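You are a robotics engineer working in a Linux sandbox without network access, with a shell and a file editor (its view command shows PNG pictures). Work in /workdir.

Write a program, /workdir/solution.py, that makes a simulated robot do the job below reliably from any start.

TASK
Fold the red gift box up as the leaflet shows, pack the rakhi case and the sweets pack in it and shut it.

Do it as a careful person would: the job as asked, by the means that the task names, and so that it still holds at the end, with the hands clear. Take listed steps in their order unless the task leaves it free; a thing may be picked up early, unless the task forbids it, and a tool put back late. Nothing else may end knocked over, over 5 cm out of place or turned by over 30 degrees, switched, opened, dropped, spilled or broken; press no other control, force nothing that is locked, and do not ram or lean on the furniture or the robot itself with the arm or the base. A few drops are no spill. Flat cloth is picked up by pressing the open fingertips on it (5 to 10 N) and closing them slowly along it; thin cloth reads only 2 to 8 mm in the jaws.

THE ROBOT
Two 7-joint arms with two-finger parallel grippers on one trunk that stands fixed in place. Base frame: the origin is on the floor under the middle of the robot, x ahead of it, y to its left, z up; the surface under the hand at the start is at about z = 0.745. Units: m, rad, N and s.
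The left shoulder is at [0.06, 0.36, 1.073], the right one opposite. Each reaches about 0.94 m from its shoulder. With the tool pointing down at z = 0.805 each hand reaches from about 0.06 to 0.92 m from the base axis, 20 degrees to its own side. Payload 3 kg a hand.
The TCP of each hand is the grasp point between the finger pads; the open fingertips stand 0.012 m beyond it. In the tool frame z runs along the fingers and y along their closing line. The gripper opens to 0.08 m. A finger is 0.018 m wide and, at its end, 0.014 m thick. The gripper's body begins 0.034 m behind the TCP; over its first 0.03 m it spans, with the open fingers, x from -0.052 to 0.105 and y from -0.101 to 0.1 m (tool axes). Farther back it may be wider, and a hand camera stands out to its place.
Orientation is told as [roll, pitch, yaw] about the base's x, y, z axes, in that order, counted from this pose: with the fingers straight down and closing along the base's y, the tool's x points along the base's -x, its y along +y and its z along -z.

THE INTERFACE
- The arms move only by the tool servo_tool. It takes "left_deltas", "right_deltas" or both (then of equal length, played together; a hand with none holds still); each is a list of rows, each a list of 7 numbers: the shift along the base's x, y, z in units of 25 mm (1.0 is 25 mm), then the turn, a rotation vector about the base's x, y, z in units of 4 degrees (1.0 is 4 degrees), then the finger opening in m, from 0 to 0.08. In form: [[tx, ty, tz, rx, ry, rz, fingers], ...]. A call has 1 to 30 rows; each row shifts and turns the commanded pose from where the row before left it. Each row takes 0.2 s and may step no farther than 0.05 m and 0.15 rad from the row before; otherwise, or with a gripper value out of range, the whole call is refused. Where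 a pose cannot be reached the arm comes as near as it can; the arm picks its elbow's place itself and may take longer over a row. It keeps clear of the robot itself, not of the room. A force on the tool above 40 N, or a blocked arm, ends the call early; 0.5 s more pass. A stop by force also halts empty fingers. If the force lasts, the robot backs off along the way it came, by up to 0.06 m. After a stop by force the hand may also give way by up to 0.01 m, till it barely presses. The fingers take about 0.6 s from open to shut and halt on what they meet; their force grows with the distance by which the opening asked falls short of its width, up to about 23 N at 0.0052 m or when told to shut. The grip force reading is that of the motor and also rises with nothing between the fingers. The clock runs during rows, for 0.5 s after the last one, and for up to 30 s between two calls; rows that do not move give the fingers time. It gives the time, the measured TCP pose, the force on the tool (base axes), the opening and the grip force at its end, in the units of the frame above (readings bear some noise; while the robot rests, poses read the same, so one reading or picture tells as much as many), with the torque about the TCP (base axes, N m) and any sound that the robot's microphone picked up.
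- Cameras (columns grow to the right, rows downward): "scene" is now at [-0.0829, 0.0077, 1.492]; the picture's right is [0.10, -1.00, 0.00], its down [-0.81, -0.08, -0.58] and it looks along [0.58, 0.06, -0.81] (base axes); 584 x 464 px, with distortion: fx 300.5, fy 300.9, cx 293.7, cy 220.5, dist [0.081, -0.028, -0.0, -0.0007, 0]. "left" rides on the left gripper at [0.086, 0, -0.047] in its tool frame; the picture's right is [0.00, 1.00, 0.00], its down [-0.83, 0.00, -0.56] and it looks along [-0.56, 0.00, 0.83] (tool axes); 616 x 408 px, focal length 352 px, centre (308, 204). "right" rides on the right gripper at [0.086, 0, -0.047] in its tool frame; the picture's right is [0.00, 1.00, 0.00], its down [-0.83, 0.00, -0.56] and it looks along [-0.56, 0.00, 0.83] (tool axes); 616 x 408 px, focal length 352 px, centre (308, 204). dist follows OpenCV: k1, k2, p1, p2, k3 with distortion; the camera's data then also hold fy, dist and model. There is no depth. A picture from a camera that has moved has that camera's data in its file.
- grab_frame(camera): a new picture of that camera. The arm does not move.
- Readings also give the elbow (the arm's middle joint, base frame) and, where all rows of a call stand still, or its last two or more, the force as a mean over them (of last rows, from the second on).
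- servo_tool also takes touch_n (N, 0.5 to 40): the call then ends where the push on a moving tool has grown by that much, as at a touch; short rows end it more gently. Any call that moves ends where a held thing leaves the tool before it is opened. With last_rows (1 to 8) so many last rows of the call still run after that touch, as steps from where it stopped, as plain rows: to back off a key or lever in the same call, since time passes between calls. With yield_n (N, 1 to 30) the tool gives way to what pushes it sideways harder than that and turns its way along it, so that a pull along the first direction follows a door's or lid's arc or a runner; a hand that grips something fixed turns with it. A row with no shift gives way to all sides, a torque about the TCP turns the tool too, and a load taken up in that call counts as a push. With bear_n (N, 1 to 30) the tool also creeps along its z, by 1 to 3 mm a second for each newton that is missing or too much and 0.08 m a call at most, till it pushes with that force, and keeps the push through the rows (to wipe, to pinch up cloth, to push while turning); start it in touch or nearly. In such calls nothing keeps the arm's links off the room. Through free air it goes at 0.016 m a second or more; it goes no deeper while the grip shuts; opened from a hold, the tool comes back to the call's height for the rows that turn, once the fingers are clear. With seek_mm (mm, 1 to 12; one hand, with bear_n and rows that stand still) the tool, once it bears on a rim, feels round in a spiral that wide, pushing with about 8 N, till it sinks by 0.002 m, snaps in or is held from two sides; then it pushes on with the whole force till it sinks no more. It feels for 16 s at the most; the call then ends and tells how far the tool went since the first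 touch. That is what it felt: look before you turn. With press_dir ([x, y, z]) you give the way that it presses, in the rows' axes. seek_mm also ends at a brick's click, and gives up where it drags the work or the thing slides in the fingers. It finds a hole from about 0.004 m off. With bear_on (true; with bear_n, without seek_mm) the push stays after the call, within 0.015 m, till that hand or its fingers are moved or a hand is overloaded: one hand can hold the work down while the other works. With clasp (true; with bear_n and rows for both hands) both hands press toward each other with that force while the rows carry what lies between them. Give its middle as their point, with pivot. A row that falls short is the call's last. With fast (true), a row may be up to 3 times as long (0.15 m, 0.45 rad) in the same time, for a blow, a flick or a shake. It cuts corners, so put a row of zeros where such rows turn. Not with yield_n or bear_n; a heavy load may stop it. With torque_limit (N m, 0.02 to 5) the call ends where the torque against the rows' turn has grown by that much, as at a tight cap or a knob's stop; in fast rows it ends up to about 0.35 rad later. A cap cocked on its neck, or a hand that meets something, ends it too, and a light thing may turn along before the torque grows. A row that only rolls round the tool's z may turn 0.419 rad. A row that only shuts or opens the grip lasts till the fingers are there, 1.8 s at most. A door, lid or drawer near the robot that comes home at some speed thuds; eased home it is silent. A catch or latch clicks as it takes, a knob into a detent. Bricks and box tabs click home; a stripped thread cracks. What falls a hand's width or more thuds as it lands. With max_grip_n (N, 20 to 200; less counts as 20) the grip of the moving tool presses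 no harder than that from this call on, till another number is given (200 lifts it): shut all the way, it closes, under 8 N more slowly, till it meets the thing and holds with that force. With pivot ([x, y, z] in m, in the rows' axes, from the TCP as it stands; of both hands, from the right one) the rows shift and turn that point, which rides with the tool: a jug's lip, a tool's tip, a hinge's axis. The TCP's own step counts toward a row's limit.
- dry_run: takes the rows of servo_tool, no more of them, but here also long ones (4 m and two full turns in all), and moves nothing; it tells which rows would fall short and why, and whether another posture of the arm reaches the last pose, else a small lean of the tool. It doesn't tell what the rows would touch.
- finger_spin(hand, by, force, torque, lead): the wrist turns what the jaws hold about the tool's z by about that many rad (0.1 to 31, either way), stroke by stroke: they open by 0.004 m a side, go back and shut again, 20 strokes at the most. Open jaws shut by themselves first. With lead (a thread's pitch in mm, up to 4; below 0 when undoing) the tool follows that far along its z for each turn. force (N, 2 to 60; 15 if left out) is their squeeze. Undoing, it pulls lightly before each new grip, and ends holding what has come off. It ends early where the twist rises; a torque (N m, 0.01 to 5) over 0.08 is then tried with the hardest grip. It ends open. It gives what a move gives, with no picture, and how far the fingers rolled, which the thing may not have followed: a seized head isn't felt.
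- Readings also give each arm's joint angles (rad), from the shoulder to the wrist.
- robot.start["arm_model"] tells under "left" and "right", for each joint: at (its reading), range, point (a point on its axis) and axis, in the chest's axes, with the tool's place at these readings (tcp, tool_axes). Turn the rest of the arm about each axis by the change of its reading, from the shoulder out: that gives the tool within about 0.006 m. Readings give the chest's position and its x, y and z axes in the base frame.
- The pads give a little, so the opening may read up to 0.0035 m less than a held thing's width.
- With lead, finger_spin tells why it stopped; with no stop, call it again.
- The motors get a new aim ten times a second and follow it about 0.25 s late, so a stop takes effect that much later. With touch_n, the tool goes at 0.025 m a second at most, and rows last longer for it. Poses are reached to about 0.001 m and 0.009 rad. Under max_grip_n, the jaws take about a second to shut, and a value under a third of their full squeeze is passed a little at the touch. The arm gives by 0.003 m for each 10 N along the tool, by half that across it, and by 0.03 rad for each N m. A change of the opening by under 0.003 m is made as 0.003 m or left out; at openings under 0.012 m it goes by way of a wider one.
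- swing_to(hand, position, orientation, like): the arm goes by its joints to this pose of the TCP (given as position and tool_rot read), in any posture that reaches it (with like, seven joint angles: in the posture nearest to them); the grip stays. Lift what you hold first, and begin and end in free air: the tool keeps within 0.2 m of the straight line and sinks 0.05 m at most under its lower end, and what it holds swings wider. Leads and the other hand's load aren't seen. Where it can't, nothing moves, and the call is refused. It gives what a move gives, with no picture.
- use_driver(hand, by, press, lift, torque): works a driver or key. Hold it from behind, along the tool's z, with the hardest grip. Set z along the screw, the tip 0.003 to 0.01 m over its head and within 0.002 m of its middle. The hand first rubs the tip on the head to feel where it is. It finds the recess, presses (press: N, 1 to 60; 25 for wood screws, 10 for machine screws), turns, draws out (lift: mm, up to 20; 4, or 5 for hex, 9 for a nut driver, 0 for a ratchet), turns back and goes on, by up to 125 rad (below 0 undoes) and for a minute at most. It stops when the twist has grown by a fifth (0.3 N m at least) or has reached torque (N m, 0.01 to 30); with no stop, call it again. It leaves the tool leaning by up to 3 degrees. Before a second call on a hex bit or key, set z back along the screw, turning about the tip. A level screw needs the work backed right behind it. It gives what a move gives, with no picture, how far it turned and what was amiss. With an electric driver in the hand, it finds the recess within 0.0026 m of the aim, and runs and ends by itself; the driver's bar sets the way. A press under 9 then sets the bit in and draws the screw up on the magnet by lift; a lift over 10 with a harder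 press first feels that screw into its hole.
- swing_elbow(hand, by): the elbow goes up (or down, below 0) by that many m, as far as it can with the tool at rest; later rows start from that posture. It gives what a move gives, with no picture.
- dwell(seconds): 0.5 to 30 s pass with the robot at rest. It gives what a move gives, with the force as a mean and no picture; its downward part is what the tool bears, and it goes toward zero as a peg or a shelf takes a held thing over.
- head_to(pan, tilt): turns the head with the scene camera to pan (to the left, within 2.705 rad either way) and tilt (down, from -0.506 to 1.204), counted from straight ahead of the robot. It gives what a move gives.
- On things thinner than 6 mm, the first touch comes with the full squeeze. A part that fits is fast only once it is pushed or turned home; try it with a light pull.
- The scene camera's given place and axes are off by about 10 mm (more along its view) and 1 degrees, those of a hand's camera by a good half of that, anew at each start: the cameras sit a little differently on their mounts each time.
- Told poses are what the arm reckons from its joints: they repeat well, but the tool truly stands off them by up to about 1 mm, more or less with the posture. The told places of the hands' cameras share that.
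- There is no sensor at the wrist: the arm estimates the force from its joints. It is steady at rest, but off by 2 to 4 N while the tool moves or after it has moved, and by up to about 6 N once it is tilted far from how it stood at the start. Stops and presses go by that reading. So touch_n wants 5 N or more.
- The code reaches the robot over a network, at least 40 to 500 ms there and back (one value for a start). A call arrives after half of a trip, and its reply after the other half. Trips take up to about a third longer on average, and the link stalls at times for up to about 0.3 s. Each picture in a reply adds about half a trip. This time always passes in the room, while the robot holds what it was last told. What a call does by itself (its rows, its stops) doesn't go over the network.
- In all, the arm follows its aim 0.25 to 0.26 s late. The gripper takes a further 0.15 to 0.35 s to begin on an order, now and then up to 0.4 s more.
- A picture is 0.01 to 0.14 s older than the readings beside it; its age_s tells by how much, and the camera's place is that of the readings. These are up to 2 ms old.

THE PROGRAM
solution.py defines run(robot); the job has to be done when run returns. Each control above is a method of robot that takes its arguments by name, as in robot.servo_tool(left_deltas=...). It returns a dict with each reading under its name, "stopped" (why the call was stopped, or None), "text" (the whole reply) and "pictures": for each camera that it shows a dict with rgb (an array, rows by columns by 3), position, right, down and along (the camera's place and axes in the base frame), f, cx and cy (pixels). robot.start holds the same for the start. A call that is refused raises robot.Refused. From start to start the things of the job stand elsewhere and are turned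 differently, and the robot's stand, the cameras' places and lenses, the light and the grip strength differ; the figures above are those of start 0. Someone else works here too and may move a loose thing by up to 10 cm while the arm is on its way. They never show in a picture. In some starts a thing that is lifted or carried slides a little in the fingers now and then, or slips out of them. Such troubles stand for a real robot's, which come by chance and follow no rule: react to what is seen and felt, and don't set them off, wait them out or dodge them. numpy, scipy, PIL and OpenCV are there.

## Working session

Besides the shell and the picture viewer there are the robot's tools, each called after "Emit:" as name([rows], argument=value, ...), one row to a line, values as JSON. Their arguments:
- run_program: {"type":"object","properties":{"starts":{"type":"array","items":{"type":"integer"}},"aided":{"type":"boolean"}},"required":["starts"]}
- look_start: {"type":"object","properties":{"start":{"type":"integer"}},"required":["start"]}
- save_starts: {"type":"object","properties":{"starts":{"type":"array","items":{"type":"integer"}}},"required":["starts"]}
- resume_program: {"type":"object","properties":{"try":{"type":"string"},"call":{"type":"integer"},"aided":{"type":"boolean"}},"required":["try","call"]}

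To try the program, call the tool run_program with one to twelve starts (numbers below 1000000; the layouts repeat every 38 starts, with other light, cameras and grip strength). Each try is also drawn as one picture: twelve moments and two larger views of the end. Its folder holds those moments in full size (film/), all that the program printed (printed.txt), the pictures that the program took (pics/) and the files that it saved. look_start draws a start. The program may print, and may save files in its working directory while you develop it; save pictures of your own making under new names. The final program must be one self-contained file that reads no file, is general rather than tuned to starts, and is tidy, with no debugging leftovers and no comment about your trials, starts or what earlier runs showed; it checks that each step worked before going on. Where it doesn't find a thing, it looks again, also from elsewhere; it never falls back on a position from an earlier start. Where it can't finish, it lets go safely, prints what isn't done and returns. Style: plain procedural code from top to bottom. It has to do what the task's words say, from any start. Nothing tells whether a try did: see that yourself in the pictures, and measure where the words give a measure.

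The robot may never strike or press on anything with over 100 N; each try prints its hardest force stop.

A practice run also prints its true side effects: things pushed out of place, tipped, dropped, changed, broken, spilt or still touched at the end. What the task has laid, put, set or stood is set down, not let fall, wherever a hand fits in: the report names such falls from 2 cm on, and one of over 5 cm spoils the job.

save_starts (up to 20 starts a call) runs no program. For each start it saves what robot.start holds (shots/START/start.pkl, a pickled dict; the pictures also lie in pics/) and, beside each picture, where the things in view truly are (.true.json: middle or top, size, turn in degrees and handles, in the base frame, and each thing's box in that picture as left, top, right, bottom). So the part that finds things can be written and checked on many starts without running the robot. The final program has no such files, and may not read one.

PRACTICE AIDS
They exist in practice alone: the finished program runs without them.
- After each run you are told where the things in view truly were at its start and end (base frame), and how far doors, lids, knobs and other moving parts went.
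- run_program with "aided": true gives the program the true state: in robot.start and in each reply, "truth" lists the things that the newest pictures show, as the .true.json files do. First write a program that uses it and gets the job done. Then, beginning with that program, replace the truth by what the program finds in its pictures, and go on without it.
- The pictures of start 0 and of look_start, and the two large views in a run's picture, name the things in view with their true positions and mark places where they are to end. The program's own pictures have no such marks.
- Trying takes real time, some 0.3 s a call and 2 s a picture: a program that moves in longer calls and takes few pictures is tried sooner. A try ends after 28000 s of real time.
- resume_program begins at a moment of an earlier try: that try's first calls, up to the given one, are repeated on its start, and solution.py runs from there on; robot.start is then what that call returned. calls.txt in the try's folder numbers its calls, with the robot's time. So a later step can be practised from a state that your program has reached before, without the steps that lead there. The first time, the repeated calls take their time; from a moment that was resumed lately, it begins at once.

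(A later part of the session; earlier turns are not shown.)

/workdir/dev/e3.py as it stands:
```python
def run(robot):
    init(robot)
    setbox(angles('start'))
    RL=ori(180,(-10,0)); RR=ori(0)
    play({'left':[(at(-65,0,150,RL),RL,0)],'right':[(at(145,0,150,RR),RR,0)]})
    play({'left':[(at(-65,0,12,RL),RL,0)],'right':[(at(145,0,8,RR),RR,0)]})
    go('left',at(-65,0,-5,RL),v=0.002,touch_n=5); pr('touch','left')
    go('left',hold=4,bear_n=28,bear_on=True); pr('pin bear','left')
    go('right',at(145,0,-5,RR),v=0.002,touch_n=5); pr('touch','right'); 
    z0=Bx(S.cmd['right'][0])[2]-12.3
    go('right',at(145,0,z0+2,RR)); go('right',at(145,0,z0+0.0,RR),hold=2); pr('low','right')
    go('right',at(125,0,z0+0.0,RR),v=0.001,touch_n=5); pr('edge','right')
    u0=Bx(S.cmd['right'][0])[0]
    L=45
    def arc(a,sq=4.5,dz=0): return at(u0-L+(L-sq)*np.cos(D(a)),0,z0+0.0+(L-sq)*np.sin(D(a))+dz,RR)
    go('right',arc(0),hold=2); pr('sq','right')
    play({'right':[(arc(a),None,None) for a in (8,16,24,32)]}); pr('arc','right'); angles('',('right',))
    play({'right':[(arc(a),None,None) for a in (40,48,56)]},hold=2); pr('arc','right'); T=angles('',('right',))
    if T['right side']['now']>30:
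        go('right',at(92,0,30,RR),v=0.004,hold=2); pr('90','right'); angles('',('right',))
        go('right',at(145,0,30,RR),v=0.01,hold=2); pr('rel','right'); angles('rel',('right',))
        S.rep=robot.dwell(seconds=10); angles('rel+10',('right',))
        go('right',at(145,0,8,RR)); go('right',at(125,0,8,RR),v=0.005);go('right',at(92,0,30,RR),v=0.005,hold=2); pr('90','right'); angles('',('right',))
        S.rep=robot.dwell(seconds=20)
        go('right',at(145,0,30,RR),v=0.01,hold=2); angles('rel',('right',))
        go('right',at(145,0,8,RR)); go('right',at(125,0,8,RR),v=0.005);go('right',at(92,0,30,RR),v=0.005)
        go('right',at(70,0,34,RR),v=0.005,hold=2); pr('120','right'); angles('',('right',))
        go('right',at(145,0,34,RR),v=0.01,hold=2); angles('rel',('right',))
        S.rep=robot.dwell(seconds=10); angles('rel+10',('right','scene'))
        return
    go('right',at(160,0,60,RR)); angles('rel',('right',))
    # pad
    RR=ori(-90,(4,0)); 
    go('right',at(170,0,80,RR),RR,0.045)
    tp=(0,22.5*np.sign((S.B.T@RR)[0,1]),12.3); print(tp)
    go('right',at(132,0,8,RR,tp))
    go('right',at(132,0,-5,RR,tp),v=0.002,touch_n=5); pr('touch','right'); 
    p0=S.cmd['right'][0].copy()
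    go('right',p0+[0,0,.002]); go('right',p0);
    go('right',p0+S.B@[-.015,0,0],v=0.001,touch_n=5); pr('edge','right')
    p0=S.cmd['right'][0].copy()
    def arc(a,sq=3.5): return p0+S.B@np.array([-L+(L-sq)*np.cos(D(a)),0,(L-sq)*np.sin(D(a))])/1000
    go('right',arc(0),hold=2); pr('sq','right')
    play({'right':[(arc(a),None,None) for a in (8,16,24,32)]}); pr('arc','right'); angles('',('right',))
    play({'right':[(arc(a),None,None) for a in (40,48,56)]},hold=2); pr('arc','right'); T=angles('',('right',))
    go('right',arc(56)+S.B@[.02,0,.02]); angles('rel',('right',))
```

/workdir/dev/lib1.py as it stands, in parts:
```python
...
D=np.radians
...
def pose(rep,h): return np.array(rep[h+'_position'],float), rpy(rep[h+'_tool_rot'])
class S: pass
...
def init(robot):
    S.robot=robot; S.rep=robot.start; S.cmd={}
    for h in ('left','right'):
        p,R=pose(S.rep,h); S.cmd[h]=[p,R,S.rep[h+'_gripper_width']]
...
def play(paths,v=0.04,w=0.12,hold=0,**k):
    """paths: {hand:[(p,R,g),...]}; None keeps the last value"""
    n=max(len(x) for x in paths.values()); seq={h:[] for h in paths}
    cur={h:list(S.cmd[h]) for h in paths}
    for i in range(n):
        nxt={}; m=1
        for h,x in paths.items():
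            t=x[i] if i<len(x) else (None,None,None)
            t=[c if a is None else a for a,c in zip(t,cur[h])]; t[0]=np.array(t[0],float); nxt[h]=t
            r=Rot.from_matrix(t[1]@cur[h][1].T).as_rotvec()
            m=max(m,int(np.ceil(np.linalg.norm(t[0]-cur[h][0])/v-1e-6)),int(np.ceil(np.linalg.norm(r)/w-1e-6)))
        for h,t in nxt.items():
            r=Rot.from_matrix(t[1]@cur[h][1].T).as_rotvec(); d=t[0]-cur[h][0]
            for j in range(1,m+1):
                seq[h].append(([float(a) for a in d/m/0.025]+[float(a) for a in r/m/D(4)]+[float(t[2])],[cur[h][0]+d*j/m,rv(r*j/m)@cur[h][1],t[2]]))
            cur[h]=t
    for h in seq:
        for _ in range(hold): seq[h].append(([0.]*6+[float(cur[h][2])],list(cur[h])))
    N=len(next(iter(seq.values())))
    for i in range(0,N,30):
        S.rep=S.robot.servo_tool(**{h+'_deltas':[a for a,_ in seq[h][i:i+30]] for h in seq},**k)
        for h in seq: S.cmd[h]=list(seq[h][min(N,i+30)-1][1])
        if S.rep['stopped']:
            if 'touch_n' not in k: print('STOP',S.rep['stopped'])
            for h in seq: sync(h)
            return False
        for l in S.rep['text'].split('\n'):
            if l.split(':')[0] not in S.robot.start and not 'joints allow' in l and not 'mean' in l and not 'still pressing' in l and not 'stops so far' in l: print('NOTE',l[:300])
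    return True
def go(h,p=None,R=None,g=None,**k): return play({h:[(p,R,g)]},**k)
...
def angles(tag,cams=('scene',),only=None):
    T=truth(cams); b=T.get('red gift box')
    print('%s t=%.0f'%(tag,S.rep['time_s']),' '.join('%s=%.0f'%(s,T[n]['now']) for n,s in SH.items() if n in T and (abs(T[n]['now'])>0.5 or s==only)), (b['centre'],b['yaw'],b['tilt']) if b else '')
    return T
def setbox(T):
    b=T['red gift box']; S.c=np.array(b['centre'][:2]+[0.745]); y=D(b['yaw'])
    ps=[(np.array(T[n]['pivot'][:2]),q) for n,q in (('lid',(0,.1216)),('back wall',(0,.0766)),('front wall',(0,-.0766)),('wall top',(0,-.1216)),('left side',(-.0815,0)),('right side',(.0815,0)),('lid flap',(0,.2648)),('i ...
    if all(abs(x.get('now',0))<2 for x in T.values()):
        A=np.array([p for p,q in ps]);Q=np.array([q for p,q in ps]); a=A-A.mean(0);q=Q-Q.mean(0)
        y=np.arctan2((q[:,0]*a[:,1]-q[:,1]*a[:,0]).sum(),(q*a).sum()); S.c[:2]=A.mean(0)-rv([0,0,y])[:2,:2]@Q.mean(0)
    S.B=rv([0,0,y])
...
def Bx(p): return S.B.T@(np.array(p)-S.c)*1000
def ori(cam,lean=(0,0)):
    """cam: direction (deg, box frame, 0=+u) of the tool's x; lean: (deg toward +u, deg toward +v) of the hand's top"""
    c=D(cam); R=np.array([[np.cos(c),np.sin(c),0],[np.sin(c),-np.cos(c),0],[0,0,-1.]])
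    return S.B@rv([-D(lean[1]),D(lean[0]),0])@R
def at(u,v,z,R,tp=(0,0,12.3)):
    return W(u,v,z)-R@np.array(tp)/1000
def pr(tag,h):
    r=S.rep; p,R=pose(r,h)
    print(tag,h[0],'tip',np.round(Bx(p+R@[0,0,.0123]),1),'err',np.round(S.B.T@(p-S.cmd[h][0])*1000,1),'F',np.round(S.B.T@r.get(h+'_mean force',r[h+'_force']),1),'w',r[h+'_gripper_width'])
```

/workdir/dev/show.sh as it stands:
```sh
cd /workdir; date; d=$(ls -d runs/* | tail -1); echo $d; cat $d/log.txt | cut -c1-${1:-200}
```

Emit:
run_program(starts=[14], aided=true)

```text
start 14: the program ran to its end; ended at 34 s after 29 calls; force stops 0; side effects: post box is still touched; picture: runs/008_start14/film.png
truly, at the start (base frame, m): red gift box middle [0.475, -0.02, 0.746], turned -89.0 degrees; rakhi case middle [0.553, 0.188, 0.754], turned -168.0 degrees; red gift box inside top [0.477, -0.02, 0.748], turned -89.0 degrees; sweets pack middle [0.553, -0.249, 0.754], turned 146.0 degrees; red gift box right back ear middle [0.576, -0.123, 0.746], turned to 0.0 degrees (shut 90.0, open 0.0); red gift box right side middle [0.477, -0.125, 0.746], turned to 0.0 degrees (shut 90.0, open 0.0); red gift box right lid wing middle [0.673, -0.111, 0.746], turned to 0.0 degrees (shut 90.0, open 0.0); red gift box right front ear middle [0.375, -0.126, 0.746], turned to -0.0 degrees (shut 90.0, open 0.0); red gift box back wall middle [0.575, -0.019, 0.746], turned to -0.0 degrees (shut 90.0, open 0.0); orange t-shirt middle [0.721, 0.405, 0.777], its own corners (two of the hem, then the upper outer ends) [[0.642, 0.4, 0.746], [0.714, 0.408, 0.746], [0.77, 0.306, 0.746], [0.666, 0.482, 0.746]], the middle of its top edge [0.805, 0.382, 0.75], 20% lying open; red gift box left back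 ear middle [0.572, 0.085, 0.746], turned to 0.0 degrees (shut 90.0, open 0.0); red gift box left lid wing middle [0.67, 0.077, 0.746], turned to 0.0 degrees (shut 90.0, open 0.0); red gift box lid middle [0.669, -0.017, 0.746], turned to 0.0 degrees (shut 90.0, open 0.0); red gift box left side middle [0.474, 0.084, 0.746], turned to 0.0 degrees (shut 90.0, open 0.0); red gift box front wall middle [0.376, -0.022, 0.746], turned to -0.0 degrees (shut 90.0, open 0.0); red gift box wall top middle [0.35, -0.023, 0.746], turned to -0.0 degrees (shut 90.0, open 0.0)
truly, at the end (base frame, m): red gift box middle [0.477, -0.023, 0.746], turned -89.0 degrees; rakhi case middle [0.553, 0.188, 0.754], turned -168.0 degrees; red gift box inside top [0.479, -0.023, 0.748], turned -89.0 degrees; sweets pack middle [0.553, -0.249, 0.754], turned 146.0 degrees; red gift box left side middle [0.476, 0.081, 0.746], turned to 0.0 degrees (shut 90.0, open 0.0); red gift box right side middle [0.478, -0.127, 0.747], turned to 0.2 degrees (shut 90.0, open 0.0); red gift box left back ear middle [0.575, 0.082, 0.747], turned to 0.0 degrees (shut 90.0, open 0.0); red gift box left front ear middle [0.374, 0.08, 0.747], turned to 0.0 degrees (shut 90.0, open 0.0); red gift box front wall middle [0.378, -0.024, 0.747], turned to 0.0 degrees (shut 90.0, open 0.0); red gift box right back ear middle [0.577, -0.126, 0.747], turned to 0.0 degrees (shut 90.0, open 0.0); red gift box back wall middle [0.576, -0.022, 0.746], turned to 0.0 degrees (shut 90.0, open 0.0); red gift box right front ear middle [0.376, -0.128, 0.747], turned to -0.0 degrees (shut 90.0, open 0.0); red gift box wall top middle [0.352, -0.024, 0.747], turned to -0.0 degrees (shut 90.0, open 0.0); red gift box inner wall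 middle [0.326, -0.025, 0.747], turned to -0.0 degrees (shut 90.0, open 0.0); red gift box left lid wing middle [0.672, 0.073, 0.747], turned to 0.0 degrees (shut 90.0, open 0.0); red gift box lid middle [0.67, -0.021, 0.747], turned to -0.0 degrees (shut 90.0, open 0.0)
truly, parts that move: red gift box right back ear turns from 90 (shut) to 0 (open) degrees: 0 at the start, 0 to 0 on the way, 0 at the end; red gift box right side turns from 90 (shut) to 0 (open) degrees: 0 at the start, 0 to 0.2 on the way, 0.2 at the end; red gift box right lid wing turns from 90 (shut) to 0 (open) degrees: 0 at the start, 0 to 0 on the way, -0 at the end; red gift box right front ear turns from 90 (shut) to 0 (open) degrees: -0 at the start, -0 to -0 on the way, -0 at the end; red gift box back wall turns from 90 (shut) to 0 (open) degrees: -0 at the start, -0 to -0 on the way, 0 at the end; red gift box left back ear turns from 90 (shut) to 0 (open) degrees: 0 at the start, 0 to 0 on the way, 0 at the end; red gift box left lid wing turns from 90 (shut) to 0 (open) degrees: 0 at the start, 0 to 0 on the way, 0 at the end; red gift box lid turns from 90 (shut) to 0 (open) degrees: 0 at the start, 0 to 0 on the way, -0 at the end
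```

```bash
bash /workdir/dev/show.sh
```

```text
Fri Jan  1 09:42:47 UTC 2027
runs/008_start14
start t=0  ([0.475, -0.02, 0.746], -89.0, 0)
touch l tip [-65.3  -0.2   4.6] err [0. 0. 0.] F [1.6 0.3 1.7] w 0.0
pin bear l tip [-64.2   0.4   4. ] err [ 1.1  0.6 -0.6] F [-5.2 -7.  23.4] w 0.0
touch r tip [145.2  -0.1   0.2] err [0. 0. 0.] F [-0.  -1.  -1.7] w 0.0
low r tip [145.4   0.2   0.4] err [0.4 0.2 0.2] F [-1.7 -1.3 -1.5] w 0.0
edge r tip [142.5   0.    0.3] err [0. 0. 0.] F [ 0.2 -0.5 -1.3] w 0.0
sq r tip [138.4  -0.3   0.1] err [ 0.4 -0.3 -0.1] F [ 0.2 -0.3 -0.7] w 0.0
arc r tip [132.    0.1  21.4] err [ 0.2  0.2 -0.3] F [ 1.3  0.6 -1.7] w 0.0
 t=16  ([0.477, -0.022, 0.746], -89.0, 0)
arc r tip [120.6  -0.5  33.8] err [ 0.4 -0.4  0. ] F [-0.9  1.5 -2.1] w 0.0
 t=18  ([0.477, -0.022, 0.746], -89.0, 0)
rel t=20  ([0.477, -0.022, 0.746], -89.0, 0)
(0, np.float64(-22.5), 12.3)
touch r tip [109.7  -0.9   2.7] err [0. 0. 0.] F [ 0.1  2.  -3.1] w 0.0448
edge r tip [108.6   0.3   2.8] err [0. 0. 0.] F [-1.1 -1.8 -2.4] w 0.0448
sq r tip [106.3  -0.2   2.8] err [ 1.2 -0.5  0. ] F [ 0.3  0.4 -2.3] w 0.0448
arc r tip [98.9 -0.7 24.6] err [ 0.1 -1.  -0.2] F [-0.5  0.9 -1. ] w 0.0448
 t=31  ([0.477, -0.023, 0.746], -89.0, 0)
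arc r tip [87.6 -0.1 37.1] err [ 0.8 -0.4 -0.1] F [ 1.   1.2 -1.8] w 0.0448
 t=33  ([0.477, -0.023, 0.746], -89.0, 0)
rel t=34  ([0.477, -0.023, 0.746], -89.0, 0)
```

```bash
cd /workdir/dev && python3 - <<'EOF'
s=open('e3.py').read()
s=s.replace("""    go('right',at(125,0,z0+0.0,RR),v=0.001,touch_n=5); pr('edge','right')
    u0=Bx(S.cmd['right'][0])[0]
""","""    go('right',at(134,0,z0+0.0,RR),v=0.004,hold=2); pr('edge','right')
    u0=Bx(pose(S.rep,'right')[0])[0]
""").replace("""    go('right',p0+S.B@[-.015,0,0],v=0.001,touch_n=5); pr('edge','right')
    p0=S.cmd['right'][0].copy()
""","""    go('right',p0+S.B@[-.007,0,0],v=0.003,hold=2); pr('edge','right')
    z=p0[2]; p0=pose(S.rep,'right')[0]; p0[2]=z
""").replace("""    go('left',hold=4,bear_n=28,bear_on=True); pr('pin bear','left')
    go('right',at(145,0,-5,RR),v=0.002,touch_n=5); pr('touch','right'); 
""","""    go('right',at(145,0,-5,RR),v=0.002,touch_n=5); pr('touch','right'); 
    go('left',S.cmd['left'][0]-[0,0,0.009],hold=2); pr('pin','left')
""").replace("""    p0=S.cmd['right'][0].copy()
    go('right',p0+[0,0,.002])""","""    p0=S.cmd['right'][0].copy()
    go('left',pose(S.rep,'left')[0]-[0,0,0.009],hold=2); pr('pin','left')
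    go('right',p0+[0,0,.002])""")
open('e3.py','w').write(s)
EOF
cat lib1.py e3.py > ../solution.py
```

```text
(no output)
```

Emit:
run_program(starts=[14], aided=true)

```text
start 14: the program ran to its end; ended at 35 s after 30 calls; force stops 1, the hardest at 40 N; side effects: none; picture: runs/009_start14/film.png
truly, at the start (base frame, m): red gift box middle [0.475, -0.02, 0.746], turned -89.0 degrees; rakhi case middle [0.553, 0.188, 0.754], turned -168.0 degrees; red gift box inside top [0.477, -0.02, 0.748], turned -89.0 degrees; sweets pack middle [0.553, -0.249, 0.754], turned 146.0 degrees; red gift box right back ear middle [0.576, -0.123, 0.746], turned to 0.0 degrees (shut 90.0, open 0.0); red gift box right side middle [0.477, -0.125, 0.746], turned to 0.0 degrees (shut 90.0, open 0.0); red gift box right lid wing middle [0.673, -0.111, 0.746], turned to 0.0 degrees (shut 90.0, open 0.0); red gift box right front ear middle [0.375, -0.126, 0.746], turned to -0.0 degrees (shut 90.0, open 0.0); red gift box back wall middle [0.575, -0.019, 0.746], turned to -0.0 degrees (shut 90.0, open 0.0); orange t-shirt middle [0.721, 0.405, 0.777], its own corners (two of the hem, then the upper outer ends) [[0.642, 0.4, 0.746], [0.714, 0.408, 0.746], [0.77, 0.306, 0.746], [0.666, 0.482, 0.746]], the middle of its top edge [0.805, 0.382, 0.75], 20% lying open; red gift box left back ear middle [0.572, 0.085, 0.746], turned to 0.0 degrees (shut 90.0, open 0.0); red gift box left lid wing middle [0.67, 0.077, 0.746], turned to 0.0 degrees (shut 90.0, open 0.0); red gift box lid middle [0.669, -0.017, 0.746], turned to 0.0 degrees (shut 90.0, open 0.0); red gift box left side middle [0.474, 0.084, 0.746], turned to 0.0 degrees (shut 90.0, open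 0.0); red gift box front wall middle [0.376, -0.022, 0.746], turned to -0.0 degrees (shut 90.0, open 0.0); red gift box wall top middle [0.35, -0.023, 0.746], turned to -0.0 degrees (shut 90.0, open 0.0)
truly, at the end (base frame, m): red gift box middle [0.478, -0.016, 0.747], turned -90.0 degrees; rakhi case middle [0.553, 0.188, 0.754], turned -168.0 degrees; red gift box inside top [0.479, -0.016, 0.748], turned -90.0 degrees; sweets pack middle [0.553, -0.249, 0.754], turned 146.0 degrees; red gift box left side middle [0.477, 0.088, 0.747], turned to 1.2 degrees (shut 90.0, open 0.0); red gift box right side middle [0.478, -0.12, 0.747], turned to 0.5 degrees (shut 90.0, open 0.0); red gift box left back ear middle [0.576, 0.088, 0.747], turned to 0.0 degrees (shut 90.0, open 0.0); red gift box left front ear middle [0.375, 0.087, 0.747], turned to 0.0 degrees (shut 90.0, open 0.0); red gift box front wall middle [0.378, -0.017, 0.747], turned to 0.1 degrees (shut 90.0, open 0.0); red gift box back wall middle [0.577, -0.016, 0.746], turned to -0.0 degrees (shut 90.0, open 0.0); red gift box right back ear middle [0.577, -0.119, 0.747], turned to 0.0 degrees (shut 90.0, open 0.0); red gift box right front ear middle [0.377, -0.121, 0.747], turned to -0.0 degrees (shut 90.0, open 0.0); red gift box wall top middle [0.352, -0.017, 0.747], turned to -0.0 degrees (shut 90.0, open 0.0); red gift box inner wall middle [0.327, -0.017, 0.747], turned to -0.0 degrees (shut 90.0, open 0.0); red gift box left lid wing middle [0.673, 0.079, 0.747], turned to 0.0 degrees (shut 90.0, open 0.0); red gift box lid middle [0.671, -0.015, 0.746], turned to 0.0 degrees (shut 90.0, open 0.0)
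truly, parts that move: red gift box right back ear turns from 90 (shut) to 0 (open) degrees: 0 at the start, 0 to 0 on the way, 0 at the end; red gift box right side turns from 90 (shut) to 0 (open) degrees: 0 at the start, 0 to 0.7 on the way, 0.5 at the end; red gift box right lid wing turns from 90 (shut) to 0 (open) degrees: 0 at the start, 0 to 0 on the way, 0 at the end; red gift box right front ear turns from 90 (shut) to 0 (open) degrees: -0 at the start, -0 to -0 on the way, -0 at the end; red gift box back wall turns from 90 (shut) to 0 (open) degrees: -0 at the start, -0 to -0 on the way, -0 at the end; red gift box left back ear turns from 90 (shut) to 0 (open) degrees: 0 at the start, 0 to 0 on the way, 0 at the end; red gift box left lid wing turns from 90 (shut) to 0 (open) degrees: 0 at the start, 0 to 0 on the way, 0 at the end; red gift box lid turns from 90 (shut) to 0 (open) degrees: 0 at the start, 0 to 0 on the way, 0 at the end
```

```bash
bash /workdir/dev/show.sh
```

```text
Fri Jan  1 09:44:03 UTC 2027
runs/009_start14
start t=0  ([0.475, -0.02, 0.746], -89.0, 0)
touch l tip [-65.1  -0.2   4.4] err [0. 0. 0.] F [ 1.1 -0.6  1. ] w 0.0
touch r tip [145.5  -0.    0. ] err [0. 0. 0.] F [ 2.1  0.3 -1.4] w 0.0
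pin l tip [-64.8   0.3   4. ] err [0.3 0.4 8.6] F [-2.7 -7.  22.3] w 0.0
low r tip [145.3  -0.2   0.5] err [ 0.3 -0.2  0.5] F [ 0.2  0.4 -0.9] w 0.0
edge r tip [135.3  -0.2  -0.1] err [ 1.3 -0.1 -0.1] F [4.1 1.  0.1] w 0.0
sq r tip [135.    0.   -0.1] err [ 4.1  0.1 -0.1] F [11.4  1.1  0. ] w 0.0
STOP stopped in row 4 (left hand): the force on the tool passed its limit at 40 N (the readings are from after the stop); the commanded pose is now the measured one
arc r tip [133.2   0.1   9.1] err [0. 0. 0.] F [ 0.8 -0.7 -2.1] w 0.0
 t=16 LS=1 RS=1 ([0.476, -0.02, 0.747], -89.0, 0)
arc r tip [113.8   0.3  33.8] err [0.8 0.3 0.2] F [ 0.7  0.4 -0.6] w 0.0
 t=18 LS=1 RS=1 ([0.477, -0.02, 0.746], -89.0, 0)
rel t=19 LS=1 RS=1 ([0.477, -0.02, 0.747], -89.0, 0)
(0, np.float64(-22.5), 12.3)
touch r tip [110.1  -0.5   2.8] err [0. 0. 0.] F [-0.4  2.2 -3.2] w 0.0445
pin l tip [-65.4   1.7   4.6] err [0.1 0.9 9. ] F [ 0.7 -1.3  1.1] w 0.0
edge r tip [103.3  -0.5   2.7] err [ 0.2 -0.1 -0.1] F [-0.1  2.  -2.4] w 0.0445
sq r tip [100.1  -0.4   2.9] err [0.3 0.2 0.1] F [-0.5  2.2 -1.8] w 0.0445
arc r tip [94.3  0.1 24.8] err [0.8 0.7 0. ] F [ 0.5 -0.5 -1.6] w 0.0445
 t=32 LS=1 ([0.478, -0.016, 0.747], -90.0, 0)
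arc r tip [81.8 -0.  37.3] err [0.3 0.5 0.1] F [ 0.6  0.4 -2.8] w 0.0445
 t=34 LS=1 ([0.478, -0.016, 0.747], -90.0, 0)
rel t=35 LS=1 ([0.478, -0.016, 0.747], -90.0, 0)
```

```bash
cd /workdir/dev && sed -i "s/            for h in seq: sync(h)/            for h in S.cmd: sync(h)/" lib1.py && python3 - <<'EOF'
s=open('e3.py').read()
s=s.replace("at(-65,0,","at(-10,0,").replace("ori(180,(-10,0))","ori(180,(-15,0))").replace("[0,0,0.009]","[0,0,0.007]")
s=s.replace("pr('arc','right');","pr('arc','right'); pr('','left');")
s=s[:s.index("    go('right',at(160,0,60,RR))")]
open('e3.py','w').write(s)
EOF
cat lib1.py e3.py > ../solution.py
```

```text
(no output)
```

Emit:
run_program(starts=[14], aided=true)

```text
start 14: the program ran to its end; ended at 18 s after 14 calls; force stops 0; side effects: post box is still touched; picture: runs/010_start14/film.png
truly, at the start (base frame, m): red gift box middle [0.475, -0.02, 0.746], turned -89.0 degrees; rakhi case middle [0.553, 0.188, 0.754], turned -168.0 degrees; red gift box inside top [0.477, -0.02, 0.748], turned -89.0 degrees; sweets pack middle [0.553, -0.249, 0.754], turned 146.0 degrees; red gift box right back ear middle [0.576, -0.123, 0.746], turned to 0.0 degrees (shut 90.0, open 0.0); red gift box right side middle [0.477, -0.125, 0.746], turned to 0.0 degrees (shut 90.0, open 0.0); red gift box right lid wing middle [0.673, -0.111, 0.746], turned to 0.0 degrees (shut 90.0, open 0.0); red gift box right front ear middle [0.375, -0.126, 0.746], turned to -0.0 degrees (shut 90.0, open 0.0); red gift box back wall middle [0.575, -0.019, 0.746], turned to -0.0 degrees (shut 90.0, open 0.0); orange t-shirt middle [0.721, 0.405, 0.777], its own corners (two of the hem, then the upper outer ends) [[0.642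, 0.4, 0.746], [0.714, 0.408, 0.746], [0.77, 0.306, 0.746], [0.666, 0.482, 0.746]], the middle of its top edge [0.805, 0.382, 0.75], 20% lying open; red gift box left back ear middle [0.572, 0.085, 0.746], turned to 0.0 degrees (shut 90.0, open 0.0); red gift box left lid wing middle [0.67, 0.077, 0.746], turned to 0.0 degrees (shut 90.0, open 0.0); red gift box lid middle [0.669, -0.017, 0.746], turned to 0.0 degrees (shut 90.0, open 0.0); red gift box left side middle [0.474, 0.084, 0.746], turned to 0.0 degrees (shut 90.0, open 0.0); red gift box front wall middle [0.376, -0.022, 0.746], turned to -0.0 degrees (shut 90.0, open 0.0); red gift box wall top middle [0.35, -0.023, 0.746], turned to -0.0 degrees (shut 90.0, open 0.0)
truly, at the end (base frame, m): red gift box middle [0.476, -0.019, 0.746], turned -89.0 degrees; rakhi case middle [0.553, 0.188, 0.754], turned -168.0 degrees; sweets pack middle [0.553, -0.249, 0.754], turned 146.0 degrees; red gift box right side middle [0.478, -0.123, 0.747], turned to 0.7 degrees (shut 90.0, open 0.0); red gift box left side middle [0.475, 0.085, 0.747], turned to 0.0 degrees (shut 90.0, open 0.0); red gift box back wall middle [0.576, -0.018, 0.746], turned to 0.0 degrees (shut 90.0, open 0.0); red gift box front wall middle [0.377, -0.021, 0.747], turned to 0.0 degrees (shut 90.0, open 0.0); red gift box right back ear middle [0.577, -0.122, 0.747], turned to 0.0 degrees (shut 90.0, open 0.0); red gift box right front ear middle [0.376, -0.125, 0.747], turned to 0.0 degrees (shut 90.0, open 0.0); red gift box wall top middle [0.351, -0.021, 0.747], turned to -0.0 degrees (shut 90.0, open 0.0); red gift box left back ear middle [0.573, 0.086, 0.747], turned to 0.0 degrees (shut 90.0, open 0.0); red gift box left front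 ear middle [0.373, 0.083, 0.747], turned to 0.0 degrees (shut 90.0, open 0.0); red gift box inner wall middle [0.326, -0.022, 0.747], turned to -0.0 degrees (shut 90.0, open 0.0); red gift box lid middle [0.67, -0.016, 0.747], turned to -0.0 degrees (shut 90.0, open 0.0); red gift box right lid wing middle [0.674, -0.11, 0.747], turned to 0.0 degrees (shut 90.0, open 0.0); red gift box left lid wing middle [0.671, 0.078, 0.747], turned to 0.0 degrees (shut 90.0, open 0.0)
truly, parts that move: red gift box right back ear turns from 90 (shut) to 0 (open) degrees: 0 at the start, 0 to 0 on the way, 0 at the end; red gift box right side turns from 90 (shut) to 0 (open) degrees: 0 at the start, 0 to 0.7 on the way, 0.7 at the end; red gift box right lid wing turns from 90 (shut) to 0 (open) degrees: 0 at the start, 0 to 0 on the way, 0 at the end; red gift box right front ear turns from 90 (shut) to 0 (open) degrees: -0 at the start, -0 to -0 on the way, 0 at the end; red gift box back wall turns from 90 (shut) to 0 (open) degrees: -0 at the start, -0 to -0 on the way, 0 at the end; red gift box left back ear turns from 90 (shut) to 0 (open) degrees: 0 at the start, 0 to 0 on the way, 0 at the end; red gift box left lid wing turns from 90 (shut) to 0 (open) degrees: 0 at the start, 0 to 0 on the way, 0 at the end; red gift box lid turns from 90 (shut) to 0 (open) degrees: 0 at the start, 0 to 0 on the way, -0 at the end
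```

```bash
bash /workdir/dev/show.sh
```

```text
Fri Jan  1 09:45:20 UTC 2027
runs/010_start14
start t=0  ([0.475, -0.02, 0.746], -89.0, 0)
touch l tip [-9.4  0.6  5.1] err [0. 0. 0.] F [ 1.2 -0.8  1.6] w 0.0
touch r tip [145.6   0.4   0. ] err [0. 0. 0.] F [ 2.   0.7 -1.4] w 0.0
pin l tip [-9.2  0.8  4.8] err [0.2 0.2 6.6] F [-1.5 -5.2 16.6] w 0.0
low r tip [144.3  -0.6   0.5] err [-0.7 -0.6  0.5] F [ 0.4 -0.1 -2.3] w 0.0
edge r tip [135.1  -0.7   0.4] err [ 1.1 -0.7  0.4] F [ 4.  -0.3 -1.6] w 0.0
sq r tip [134.2  -0.4   0.7] err [ 3.5 -0.4  0.7] F [ 9.1  0.1 -0.8] w 0.0
arc r tip [123.5  -0.9  22. ] err [-1.  -0.9  0.5] F [ 0.6  0.3 -1.2] w 0.0
 l tip [-10.5   1.8   4.8] err [-1.   1.1  6.6] F [-2.9 -3.9 17.6] w 0.0
 t=16 RS=1 ([0.476, -0.019, 0.746], -89.0, 0)
arc r tip [112.5  -0.9  34.1] err [-0.3 -0.9  0.5] F [ 2.5 -0.3 -4. ] w 0.0
 l tip [-10.3   1.9   4.8] err [-0.9  1.2  6.6] F [-2.5 -3.5 16.8] w 0.0
 t=18 RS=1 ([0.476, -0.019, 0.746], -89.0, 0)
```

```bash
cd /workdir/dev && sed -i "s/'%s=%.0f'%(s,T/'%s=%.1f'%(s,T/" lib1.py && cat > e4.py <<'EOF'
def run(robot):
    init(robot)
    setbox(angles('start'))
    RL=ori(180,(-20,0)); RR=ori(-90,(3,0)); g=0.05
    tp=(0,g*500*np.sign((S.B.T@RR)[0,1]),12.3)
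    play({'left':[(at(-45,0,150,RL),RL,0)],'right':[(at(134,0,150,RR,tp),RR,g)]})
    play({'left':[(at(-45,0,12,RL),RL,0)],'right':[(at(134,0,8,RR,tp),RR,g)]})
    go('right',at(134,0,-5,RR,tp),v=0.002,touch_n=6); pr('touch','right'); 
    p0=S.cmd['right'][0].copy()
    go('left',at(-45,0,-2,RL),v=0.004,hold=2); pr('pin','left')
    go('right',p0+S.B@[-.009,0,0],v=0.003,hold=2); pr('edge','right')
    z=p0[2]; p0=pose(S.rep,'right')[0]; p0[2]=z
    L=45
    def arc(a,sq=3): return p0+S.B@np.array([-L+(L-sq)*np.cos(D(a)),0,(L-sq)*np.sin(D(a))])/1000
    go('right',arc(0),hold=2); pr('sq','right')
    for a in (3,6,10,15,20,30):
        go('right',arc(a),v=0.002,hold=2); pr('arc%d'%a,'right'); T=angles('',('right',))
    if T['right side']['now']>15:
        play({'right':[(arc(a),None,None) for a in (35,40,45,50,55)]},hold=2); pr('arc','right'); T=angles('',('right',))
        go('right',arc(55)+S.B@[.003,0,.02],hold=2); angles('rel',('right',))
        S.rep=robot.dwell(seconds=10); angles('rel+10',('right',))
        RR=ori(0)
        go('right',at(170,0,100,RR)); go('right',R=RR,g=0)
        go('right',at(145,0,6,RR)); go('right',at(118,0,6,RR),v=0.005);go('right',at(92,0,25,RR),v=0.005,hold=2); pr('90','right'); angles('',('right',))
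        go('right',at(145,0,30,RR),v=0.01,hold=2); pr('rel','right'); angles('rel',('right',))
        S.rep=robot.dwell(seconds=10); angles('rel+10',('right',))
        go('right',at(145,0,8,RR)); go('right',at(118,0,8,RR),v=0.005);go('right',at(92,0,30,RR),v=0.005,hold=2); pr('90','right'); angles('',('right',))
        S.rep=robot.dwell(seconds=20)
        go('right',at(145,0,30,RR),v=0.01,hold=2); angles('rel',('right',))
        go('right',at(145,0,8,RR)); go('right',at(118,0,8,RR),v=0.005);go('right',at(92,0,30,RR),v=0.005)
        go('right',at(70,0,34,RR),v=0.005,hold=2); pr('120','right'); angles('',('right',))
        go('right',at(145,0,34,RR),v=0.01,hold=2); angles('rel',('right',))
        S.rep=robot.dwell(seconds=10); angles('rel+10',('right','scene'))
EOF
cat lib1.py e4.py > ../solution.py
```

```text
(no output)
```

Emit:
run_program(starts=[14], aided=true)

```text
start 14: the program ran to its end; ended at 21 s after 19 calls; force stops 0; side effects: post box is still touched; picture: runs/011_start14/film.png
truly, at the start (base frame, m): red gift box middle [0.475, -0.02, 0.746], turned -89.0 degrees; rakhi case middle [0.553, 0.188, 0.754], turned -168.0 degrees; red gift box inside top [0.477, -0.02, 0.748], turned -89.0 degrees; sweets pack middle [0.553, -0.249, 0.754], turned 146.0 degrees; red gift box right back ear middle [0.576, -0.123, 0.746], turned to 0.0 degrees (shut 90.0, open 0.0); red gift box right side middle [0.477, -0.125, 0.746], turned to 0.0 degrees (shut 90.0, open 0.0); red gift box right lid wing middle [0.673, -0.111, 0.746], turned to 0.0 degrees (shut 90.0, open 0.0); red gift box right front ear middle [0.375, -0.126, 0.746], turned to -0.0 degrees (shut 90.0, open 0.0); red gift box back wall middle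 [0.575, -0.019, 0.746], turned to -0.0 degrees (shut 90.0, open 0.0); orange t-shirt middle [0.721, 0.405, 0.777], its own corners (two of the hem, then the upper outer ends) [[0.642, 0.4, 0.746], [0.714, 0.408, 0.746], [0.77, 0.306, 0.746], [0.666, 0.482, 0.746]], the middle of its top edge [0.805, 0.382, 0.75], 20% lying open; red gift box left back ear middle [0.572, 0.085, 0.746], turned to 0.0 degrees (shut 90.0, open 0.0); red gift box left lid wing middle [0.67, 0.077, 0.746], turned to 0.0 degrees (shut 90.0, open 0.0); red gift box lid middle [0.669, -0.017, 0.746], turned to 0.0 degrees (shut 90.0, open 0.0); red gift box left side middle [0.474, 0.084, 0.746], turned to 0.0 degrees (shut 90.0, open 0.0); red gift box front wall middle [0.376, -0.022, 0.746], turned to -0.0 degrees (shut 90.0, open 0.0); red gift box wall top middle [0.35, -0.023, 0.746], turned to -0.0 degrees (shut 90.0, open 0.0)
truly, at the end (base frame, m): red gift box middle [0.476, -0.021, 0.746], turned -89.0 degrees; rakhi case middle [0.553, 0.188, 0.754], turned -168.0 degrees; red gift box inside top [0.478, -0.021, 0.748], turned -89.0 degrees; sweets pack middle [0.553, -0.249, 0.754], turned 146.0 degrees; red gift box right side middle [0.478, -0.125, 0.747], turned to 0.2 degrees (shut 90.0, open 0.0); red gift box left side middle [0.474, 0.084, 0.746], turned to 0.0 degrees (shut 90.0, open 0.0); red gift box right back ear middle [0.576, -0.123, 0.747], turned to 0.0 degrees (shut 90.0, open 0.0); red gift box right front ear middle [0.376, -0.126, 0.747], turned to 0.0 degrees (shut 90.0, open 0.0); red gift box front wall middle [0.377, -0.022, 0.747], turned to 0.0 degrees (shut 90.0, open 0.0); red gift box back wall middle [0.575, -0.019, 0.746], turned to 0.0 degrees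 (shut 90.0, open 0.0); red gift box left back ear middle [0.573, 0.085, 0.747], turned to 0.0 degrees (shut 90.0, open 0.0); red gift box left front ear middle [0.372, 0.082, 0.747], turned to 0.0 degrees (shut 90.0, open 0.0); red gift box wall top middle [0.351, -0.023, 0.747], turned to -0.0 degrees (shut 90.0, open 0.0); red gift box inner wall middle [0.325, -0.023, 0.747], turned to -0.0 degrees (shut 90.0, open 0.0); red gift box right lid wing middle [0.673, -0.111, 0.747], turned to 0.0 degrees (shut 90.0, open 0.0); red gift box lid middle [0.669, -0.017, 0.747], turned to -0.0 degrees (shut 90.0, open 0.0)
truly, parts that move: red gift box right back ear turns from 90 (shut) to 0 (open) degrees: 0 at the start, 0 to 0 on the way, 0 at the end; red gift box right side turns from 90 (shut) to 0 (open) degrees: 0 at the start, 0 to 4.5 on the way, 0.2 at the end; red gift box right lid wing turns from 90 (shut) to 0 (open) degrees: 0 at the start, 0 to 0 on the way, 0 at the end; red gift box right front ear turns from 90 (shut) to 0 (open) degrees: -0 at the start, -0 to -0 on the way, 0 at the end; red gift box back wall turns from 90 (shut) to 0 (open) degrees: -0 at the start, -0 to -0 on the way, 0 at the end; red gift box left back ear turns from 90 (shut) to 0 (open) degrees: 0 at the start, 0 to 0 on the way, 0 at the end; red gift box left lid wing turns from 90 (shut) to 0 (open) degrees: 0 at the start, 0 to 0 on the way, 0 at the end; red gift box lid turns from 90 (shut) to 0 (open) degrees: 0 at the start, 0 to 0 on the way, -0 at the end
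```

```bash
bash /workdir/dev/show.sh
```

```text
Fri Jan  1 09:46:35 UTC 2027
runs/011_start14
start t=0  ([0.475, -0.02, 0.746], -89.0, 0)
touch r tip [108.2  -0.8   1.9] err [0. 0. 0.] F [ 1.1  3.  -0.4] w 0.05
pin l tip [-44.7  -0.2   5.7] err [ 0.3 -0.2  7.7] F [-1.6 -6.5 21.4] w 0.0
edge r tip [101.1  -0.7   2. ] err [1.9 0.1 0.1] F [ 4.7  0.2 -1.2] w 0.0505
sq r tip [100.8  -0.6   2. ] err [2.7 0.1 0.1] F [ 6.3  0.3 -0.8] w 0.0511
arc3 r tip [100.5  -0.5   4.1] err [2.5 0.2 0. ] F [ 5.7  1.5 -2.8] w 0.0511
 t=13 RS=2.7 ([0.476, -0.021, 0.746], -89.0, 0)
arc6 r tip [100.3  -0.5   5.6] err [ 2.4  0.2 -0.7] F [ 6.3  1.9 -4.2] w 0.051
 t=14 RS=4.5 ([0.476, -0.02, 0.746], -89.0, 0)
arc10 r tip [98.1 -0.5  9.9] err [0.7 0.2 0.7] F [ 1.8  1.5 -3.2] w 0.05
 t=16  ([0.476, -0.02, 0.746], -89.0, 0)
arc15 r tip [97.2 -0.3 13.3] err [0.5 0.4 0.5] F [ 0.5  0.3 -1.5] w 0.05
 t=17  ([0.476, -0.021, 0.746], -89.0, 0)
arc20 r tip [95.7 -0.8 16.4] err [ 0.2 -0.1  0.1] F [ 1.4  0.2 -3.2] w 0.05
 t=19  ([0.476, -0.021, 0.746], -89.0, 0)
arc30 r tip [92.4 -0.5 23.5] err [0.  0.2 0.6] F [ 0.7 -1.3 -2. ] w 0.05
 t=21  ([0.476, -0.021, 0.746], -89.0, 0)
```

```bash
cd /workdir/dev && python3 - <<'EOF'
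s=open('e4.py').read()
s=s.replace("def arc(a,sq=3)","def arc(a,sq=7)").replace("for a in (3,6,10,15,20,30):\n        go('right',arc(a),v=0.002,hold=2); pr('arc%d'%a,'right');","for a in (3,6,9,12,16,20,30):\n        go('right',arc(a),v=0.002,hold=3); pr('arc%d'%a,'right'); pr('','left');")
open('e4.py','w').write(s)
EOF
cat lib1.py e4.py > ../solution.py
```

```text
(no output)
```

Emit:
run_program(starts=[14], aided=true)

```text
start 14: the program ran to its end; ended at 23 s after 21 calls; force stops 1, the hardest at 53 N; side effects: post box is still touched; picture: runs/012_start14/film.png
truly, at the start (base frame, m): red gift box middle [0.475, -0.02, 0.746], turned -89.0 degrees; rakhi case middle [0.553, 0.188, 0.754], turned -168.0 degrees; red gift box inside top [0.477, -0.02, 0.748], turned -89.0 degrees; sweets pack middle [0.553, -0.249, 0.754], turned 146.0 degrees; red gift box right back ear middle [0.576, -0.123, 0.746], turned to 0.0 degrees (shut 90.0, open 0.0); red gift box right side middle [0.477, -0.125, 0.746], turned to 0.0 degrees (shut 90.0, open 0.0); red gift box right lid wing middle [0.673, -0.111, 0.746], turned to 0.0 degrees (shut 90.0, open 0.0); red gift box right front ear middle [0.375, -0.126, 0.746], turned to -0.0 degrees (shut 90.0, open 0.0); red gift box back wall middle [0.575, -0.019, 0.746], turned to -0.0 degrees (shut 90.0, open 0.0); orange t-shirt middle [0.721, 0.405, 0.777], its own corners (two of the hem, then the upper outer ends) [[0.642, 0.4, 0.746], [0.714, 0.408, 0.746], [0.77, 0.306, 0.746], [0.666, 0.482, 0.746]], the middle of its top edge [0.805, 0.382, 0.75], 20% lying open; red gift box left back ear middle [0.572, 0.085, 0.746], turned to 0.0 degrees (shut 90.0, open 0.0); red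 gift box left lid wing middle [0.67, 0.077, 0.746], turned to 0.0 degrees (shut 90.0, open 0.0); red gift box lid middle [0.669, -0.017, 0.746], turned to 0.0 degrees (shut 90.0, open 0.0); red gift box left side middle [0.474, 0.084, 0.746], turned to 0.0 degrees (shut 90.0, open 0.0); red gift box front wall middle [0.376, -0.022, 0.746], turned to -0.0 degrees (shut 90.0, open 0.0); red gift box wall top middle [0.35, -0.023, 0.746], turned to -0.0 degrees (shut 90.0, open 0.0)
truly, at the end (base frame, m): red gift box middle [0.477, -0.013, 0.746], turned -90.0 degrees; rakhi case middle [0.553, 0.188, 0.754], turned -168.0 degrees; red gift box inside top [0.478, -0.013, 0.748], turned -90.0 degrees; sweets pack middle [0.553, -0.249, 0.754], turned 146.0 degrees; red gift box right side middle [0.477, -0.117, 0.747], turned to 0.4 degrees (shut 90.0, open 0.0); red gift box left side middle [0.476, 0.091, 0.747], turned to 0.0 degrees (shut 90.0, open 0.0); red gift box right back ear middle [0.576, -0.116, 0.747], turned to 0.0 degrees (shut 90.0, open 0.0); red gift box right front ear middle [0.375, -0.118, 0.747], turned to 0.0 degrees (shut 90.0, open 0.0); red gift box front wall middle [0.377, -0.014, 0.747], turned to 0.0 degrees (shut 90.0, open 0.0); red gift box back wall middle [0.576, -0.012, 0.747], turned to 0.0 degrees (shut 90.0, open 0.0); red gift box left front ear middle [0.374, 0.09, 0.747], turned to 0.0 degrees (shut 90.0, open 0.0); red gift box left back ear middle [0.575, 0.091, 0.747], turned to 0.0 degrees (shut 90.0, open 0.0); red gift box wall top middle [0.351, -0.014, 0.747], turned to -0.0 degrees (shut 90.0, open 0.0); red gift box inner wall middle [0.326, -0.014, 0.747], turned to -0.0 degrees (shut 90.0, open 0.0); red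 gift box right lid wing middle [0.673, -0.106, 0.747], turned to 0.0 degrees (shut 90.0, open 0.0); red gift box lid middle [0.67, -0.012, 0.746], turned to -0.0 degrees (shut 90.0, open 0.0)
truly, parts that move: red gift box right back ear turns from 90 (shut) to 0 (open) degrees: 0 at the start, 0 to 0 on the way, 0 at the end; red gift box right side turns from 90 (shut) to 0 (open) degrees: 0 at the start, 0 to 0.4 on the way, 0.4 at the end; red gift box right lid wing turns from 90 (shut) to 0 (open) degrees: 0 at the start, 0 to 0 on the way, 0 at the end; red gift box right front ear turns from 90 (shut) to 0 (open) degrees: -0 at the start, -0 to -0 on the way, 0 at the end; red gift box back wall turns from 90 (shut) to 0 (open) degrees: -0 at the start, -0 to -0 on the way, 0 at the end; red gift box left back ear turns from 90 (shut) to 0 (open) degrees: 0 at the start, 0 to 0 on the way, 0 at the end; red gift box left lid wing turns from 90 (shut) to 0 (open) degrees: 0 at the start, 0 to 0 on the way, 0 at the end; red gift box lid turns from 90 (shut) to 0 (open) degrees: 0 at the start, 0 to 0 on the way, -0 at the end
```

```bash
bash /workdir/dev/show.sh
```

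```text
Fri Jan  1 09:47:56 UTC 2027
runs/012_start14
start t=0  ([0.475, -0.02, 0.746], -89.0, 0)
touch r tip [108.2  -0.8   1.9] err [0. 0. 0.] F [ 1.1  3.  -0.4] w 0.05
pin l tip [-44.7  -0.2   5.7] err [ 0.3 -0.2  7.7] F [-1.6 -6.5 21.4] w 0.0
edge r tip [101.1  -0.7   2. ] err [1.9 0.1 0.1] F [ 4.7  0.2 -1.2] w 0.0505
STOP stopped in row 3 (left hand): the force on the tool passed its limit at 53 N (the readings are from after the stop); the commanded pose is now the measured one
sq r tip [99.3 -0.5  1.9] err [0. 0. 0.] F [11.4  0.5 -1.3] w 0.05
arc3 r tip [94.  -0.2  4.1] err [-0.   0.4  0.2] F [-0.8  0.3 -3.2] w 0.0501
 l tip [-44.7   0.2   6. ] err [ 0.1  0.1 -0.1] F [1.  0.1 1.2] w 0.0
 t=13  ([0.476, -0.013, 0.747], -90.0, 0)
arc6 r tip [93.8 -0.5  6.1] err [-0.1  0.2  0.2] F [-0.6  0.4 -3.6] w 0.05
 l tip [-44.6   0.1   6. ] err [ 0.2 -0.  -0.1] F [ 1.2 -0.   1.1] w 0.0
 t=14  ([0.476, -0.013, 0.747], -90.0, 0)
arc9 r tip [93.8 -0.5  8.1] err [0.2 0.2 0.3] F [-0.9  0.6 -3. ] w 0.05
 l tip [-44.6   0.1   6. ] err [ 0.2 -0.  -0.1] F [ 1.3 -0.1  1.1] w 0.0
 t=16  ([0.476, -0.013, 0.747], -90.0, 0)
arc12 r tip [92.6 -0.4  9.7] err [-0.7  0.3 -0.1] F [ 0.1  2.4 -2.9] w 0.05
 l tip [-44.6   0.1   6. ] err [ 0.2 -0.  -0.1] F [ 1.2 -0.1  1.1] w 0.0
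 t=17  ([0.476, -0.013, 0.746], -90.0, 0)
arc16 r tip [92.7 -0.3 12. ] err [ 0.1  0.4 -0.4] F [-1.1  2.6 -4.3] w 0.05
 l tip [-44.6   0.1   6. ] err [ 0.2 -0.  -0.1] F [ 1.2 -0.1  1.1] w 0.0
 t=19  ([0.477, -0.013, 0.746], -90.0, 0)
arc20 r tip [92.  -0.5 15.1] err [0.2 0.2 0.2] F [-0.9 -0.1 -2.9] w 0.05
 l tip [-44.6   0.1   6. ] err [ 0.2 -0.  -0.1] F [ 1.3 -0.1  1. ] w 0.0
 t=21  ([0.477, -0.013, 0.746], -90.0, 0)
arc30 r tip [89.  -0.5 21.2] err [-0.   0.1  0.3] F [-0.2 -0.8 -0.6] w 0.05
 l tip [-44.6   0.1   6. ] err [ 0.2 -0.  -0.1] F [ 1.1 -0.1  1.2] w 0.0
 t=23  ([0.477, -0.013, 0.746], -90.0, 0)
```

```bash
cd /workdir/dev && cat > e5.py <<'EOF'
def run(robot):
    init(robot)
    setbox(angles('start'))
    RL=ori(135,(-8,8)); RR=ori(-90); U=100
    go('right',at(160,-140,200,RR),RR,0)
    go('left',at(0,60,200,RL),ori(180),0)
    play({'left':[(at(U,60,100,RL),RL,0)],'right':[(at(U,-148,100,RR),RR,0)]})
    play({'left':[(at(U,60,12,RL),RL,0)],'right':[(at(U,-148,8,RR),RR,0)]})
    go('right',at(U,-148,-5,RR),v=0.002,touch_n=6); pr('touch','right'); 
    p0=S.cmd['right'][0].copy()
    go('left',at(U,60,-2,RL),v=0.004,hold=2); pr('pin','left')
    go('right',p0+S.B@[0,.0085,0],v=0.003,hold=2); pr('edge','right')
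    z=p0[2]; p0=pose(S.rep,'right')[0]; p0[2]=z
    L=59
    def arc(a,sq=2.5): return p0+S.B@np.array([0,L-(L-sq)*np.cos(D(a)),(L-sq)*np.sin(D(a))])/1000
    go('right',arc(0),hold=2); pr('sq','right')
    for a in (3,6,10,15,20,30):
        go('right',arc(a),v=0.002,hold=3); pr('arc%d'%a,'right'); T=angles('',('right',))
    if T['right front ear']['now']>15:
        play({'right':[(arc(a),None,None) for a in (35,40,45,50,55)]},hold=2); pr('arc','right'); T=angles('',('right',))
        go('right',at(U,-160,50,RR),hold=2); angles('rel',('right',))
        S.rep=robot.dwell(seconds=10); angles('rel+10',('right',))
        def push(v,z,wait=0):
            go('right',at(U,-160,z,RR)); go('right',at(U,-160,z-12,RR)); go('right',at(U,-110,z-12,RR),v=0.005);go('right',at(U,v,z,RR),v=0.005,hold=2); pr('push','right'); angles('',('right',))
            if wait: S.rep=robot.dwell(seconds=wait)
            go('right',at(U,-160,z,RR),v=0.01,hold=2); angles('rel',('right',))
        push(-83,30); S.rep=robot.dwell(seconds=10); angles('rel+10',('right',))
        push(-83,30,20)
        push(-62,35); S.rep=robot.dwell(seconds=10); angles('rel+10',('right',))
        push(-45,35); S.rep=robot.dwell(seconds=20); angles('rel+20',('right',))
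EOF
cat lib1.py e5.py > ../solution.py
```

```text
(no output)
```

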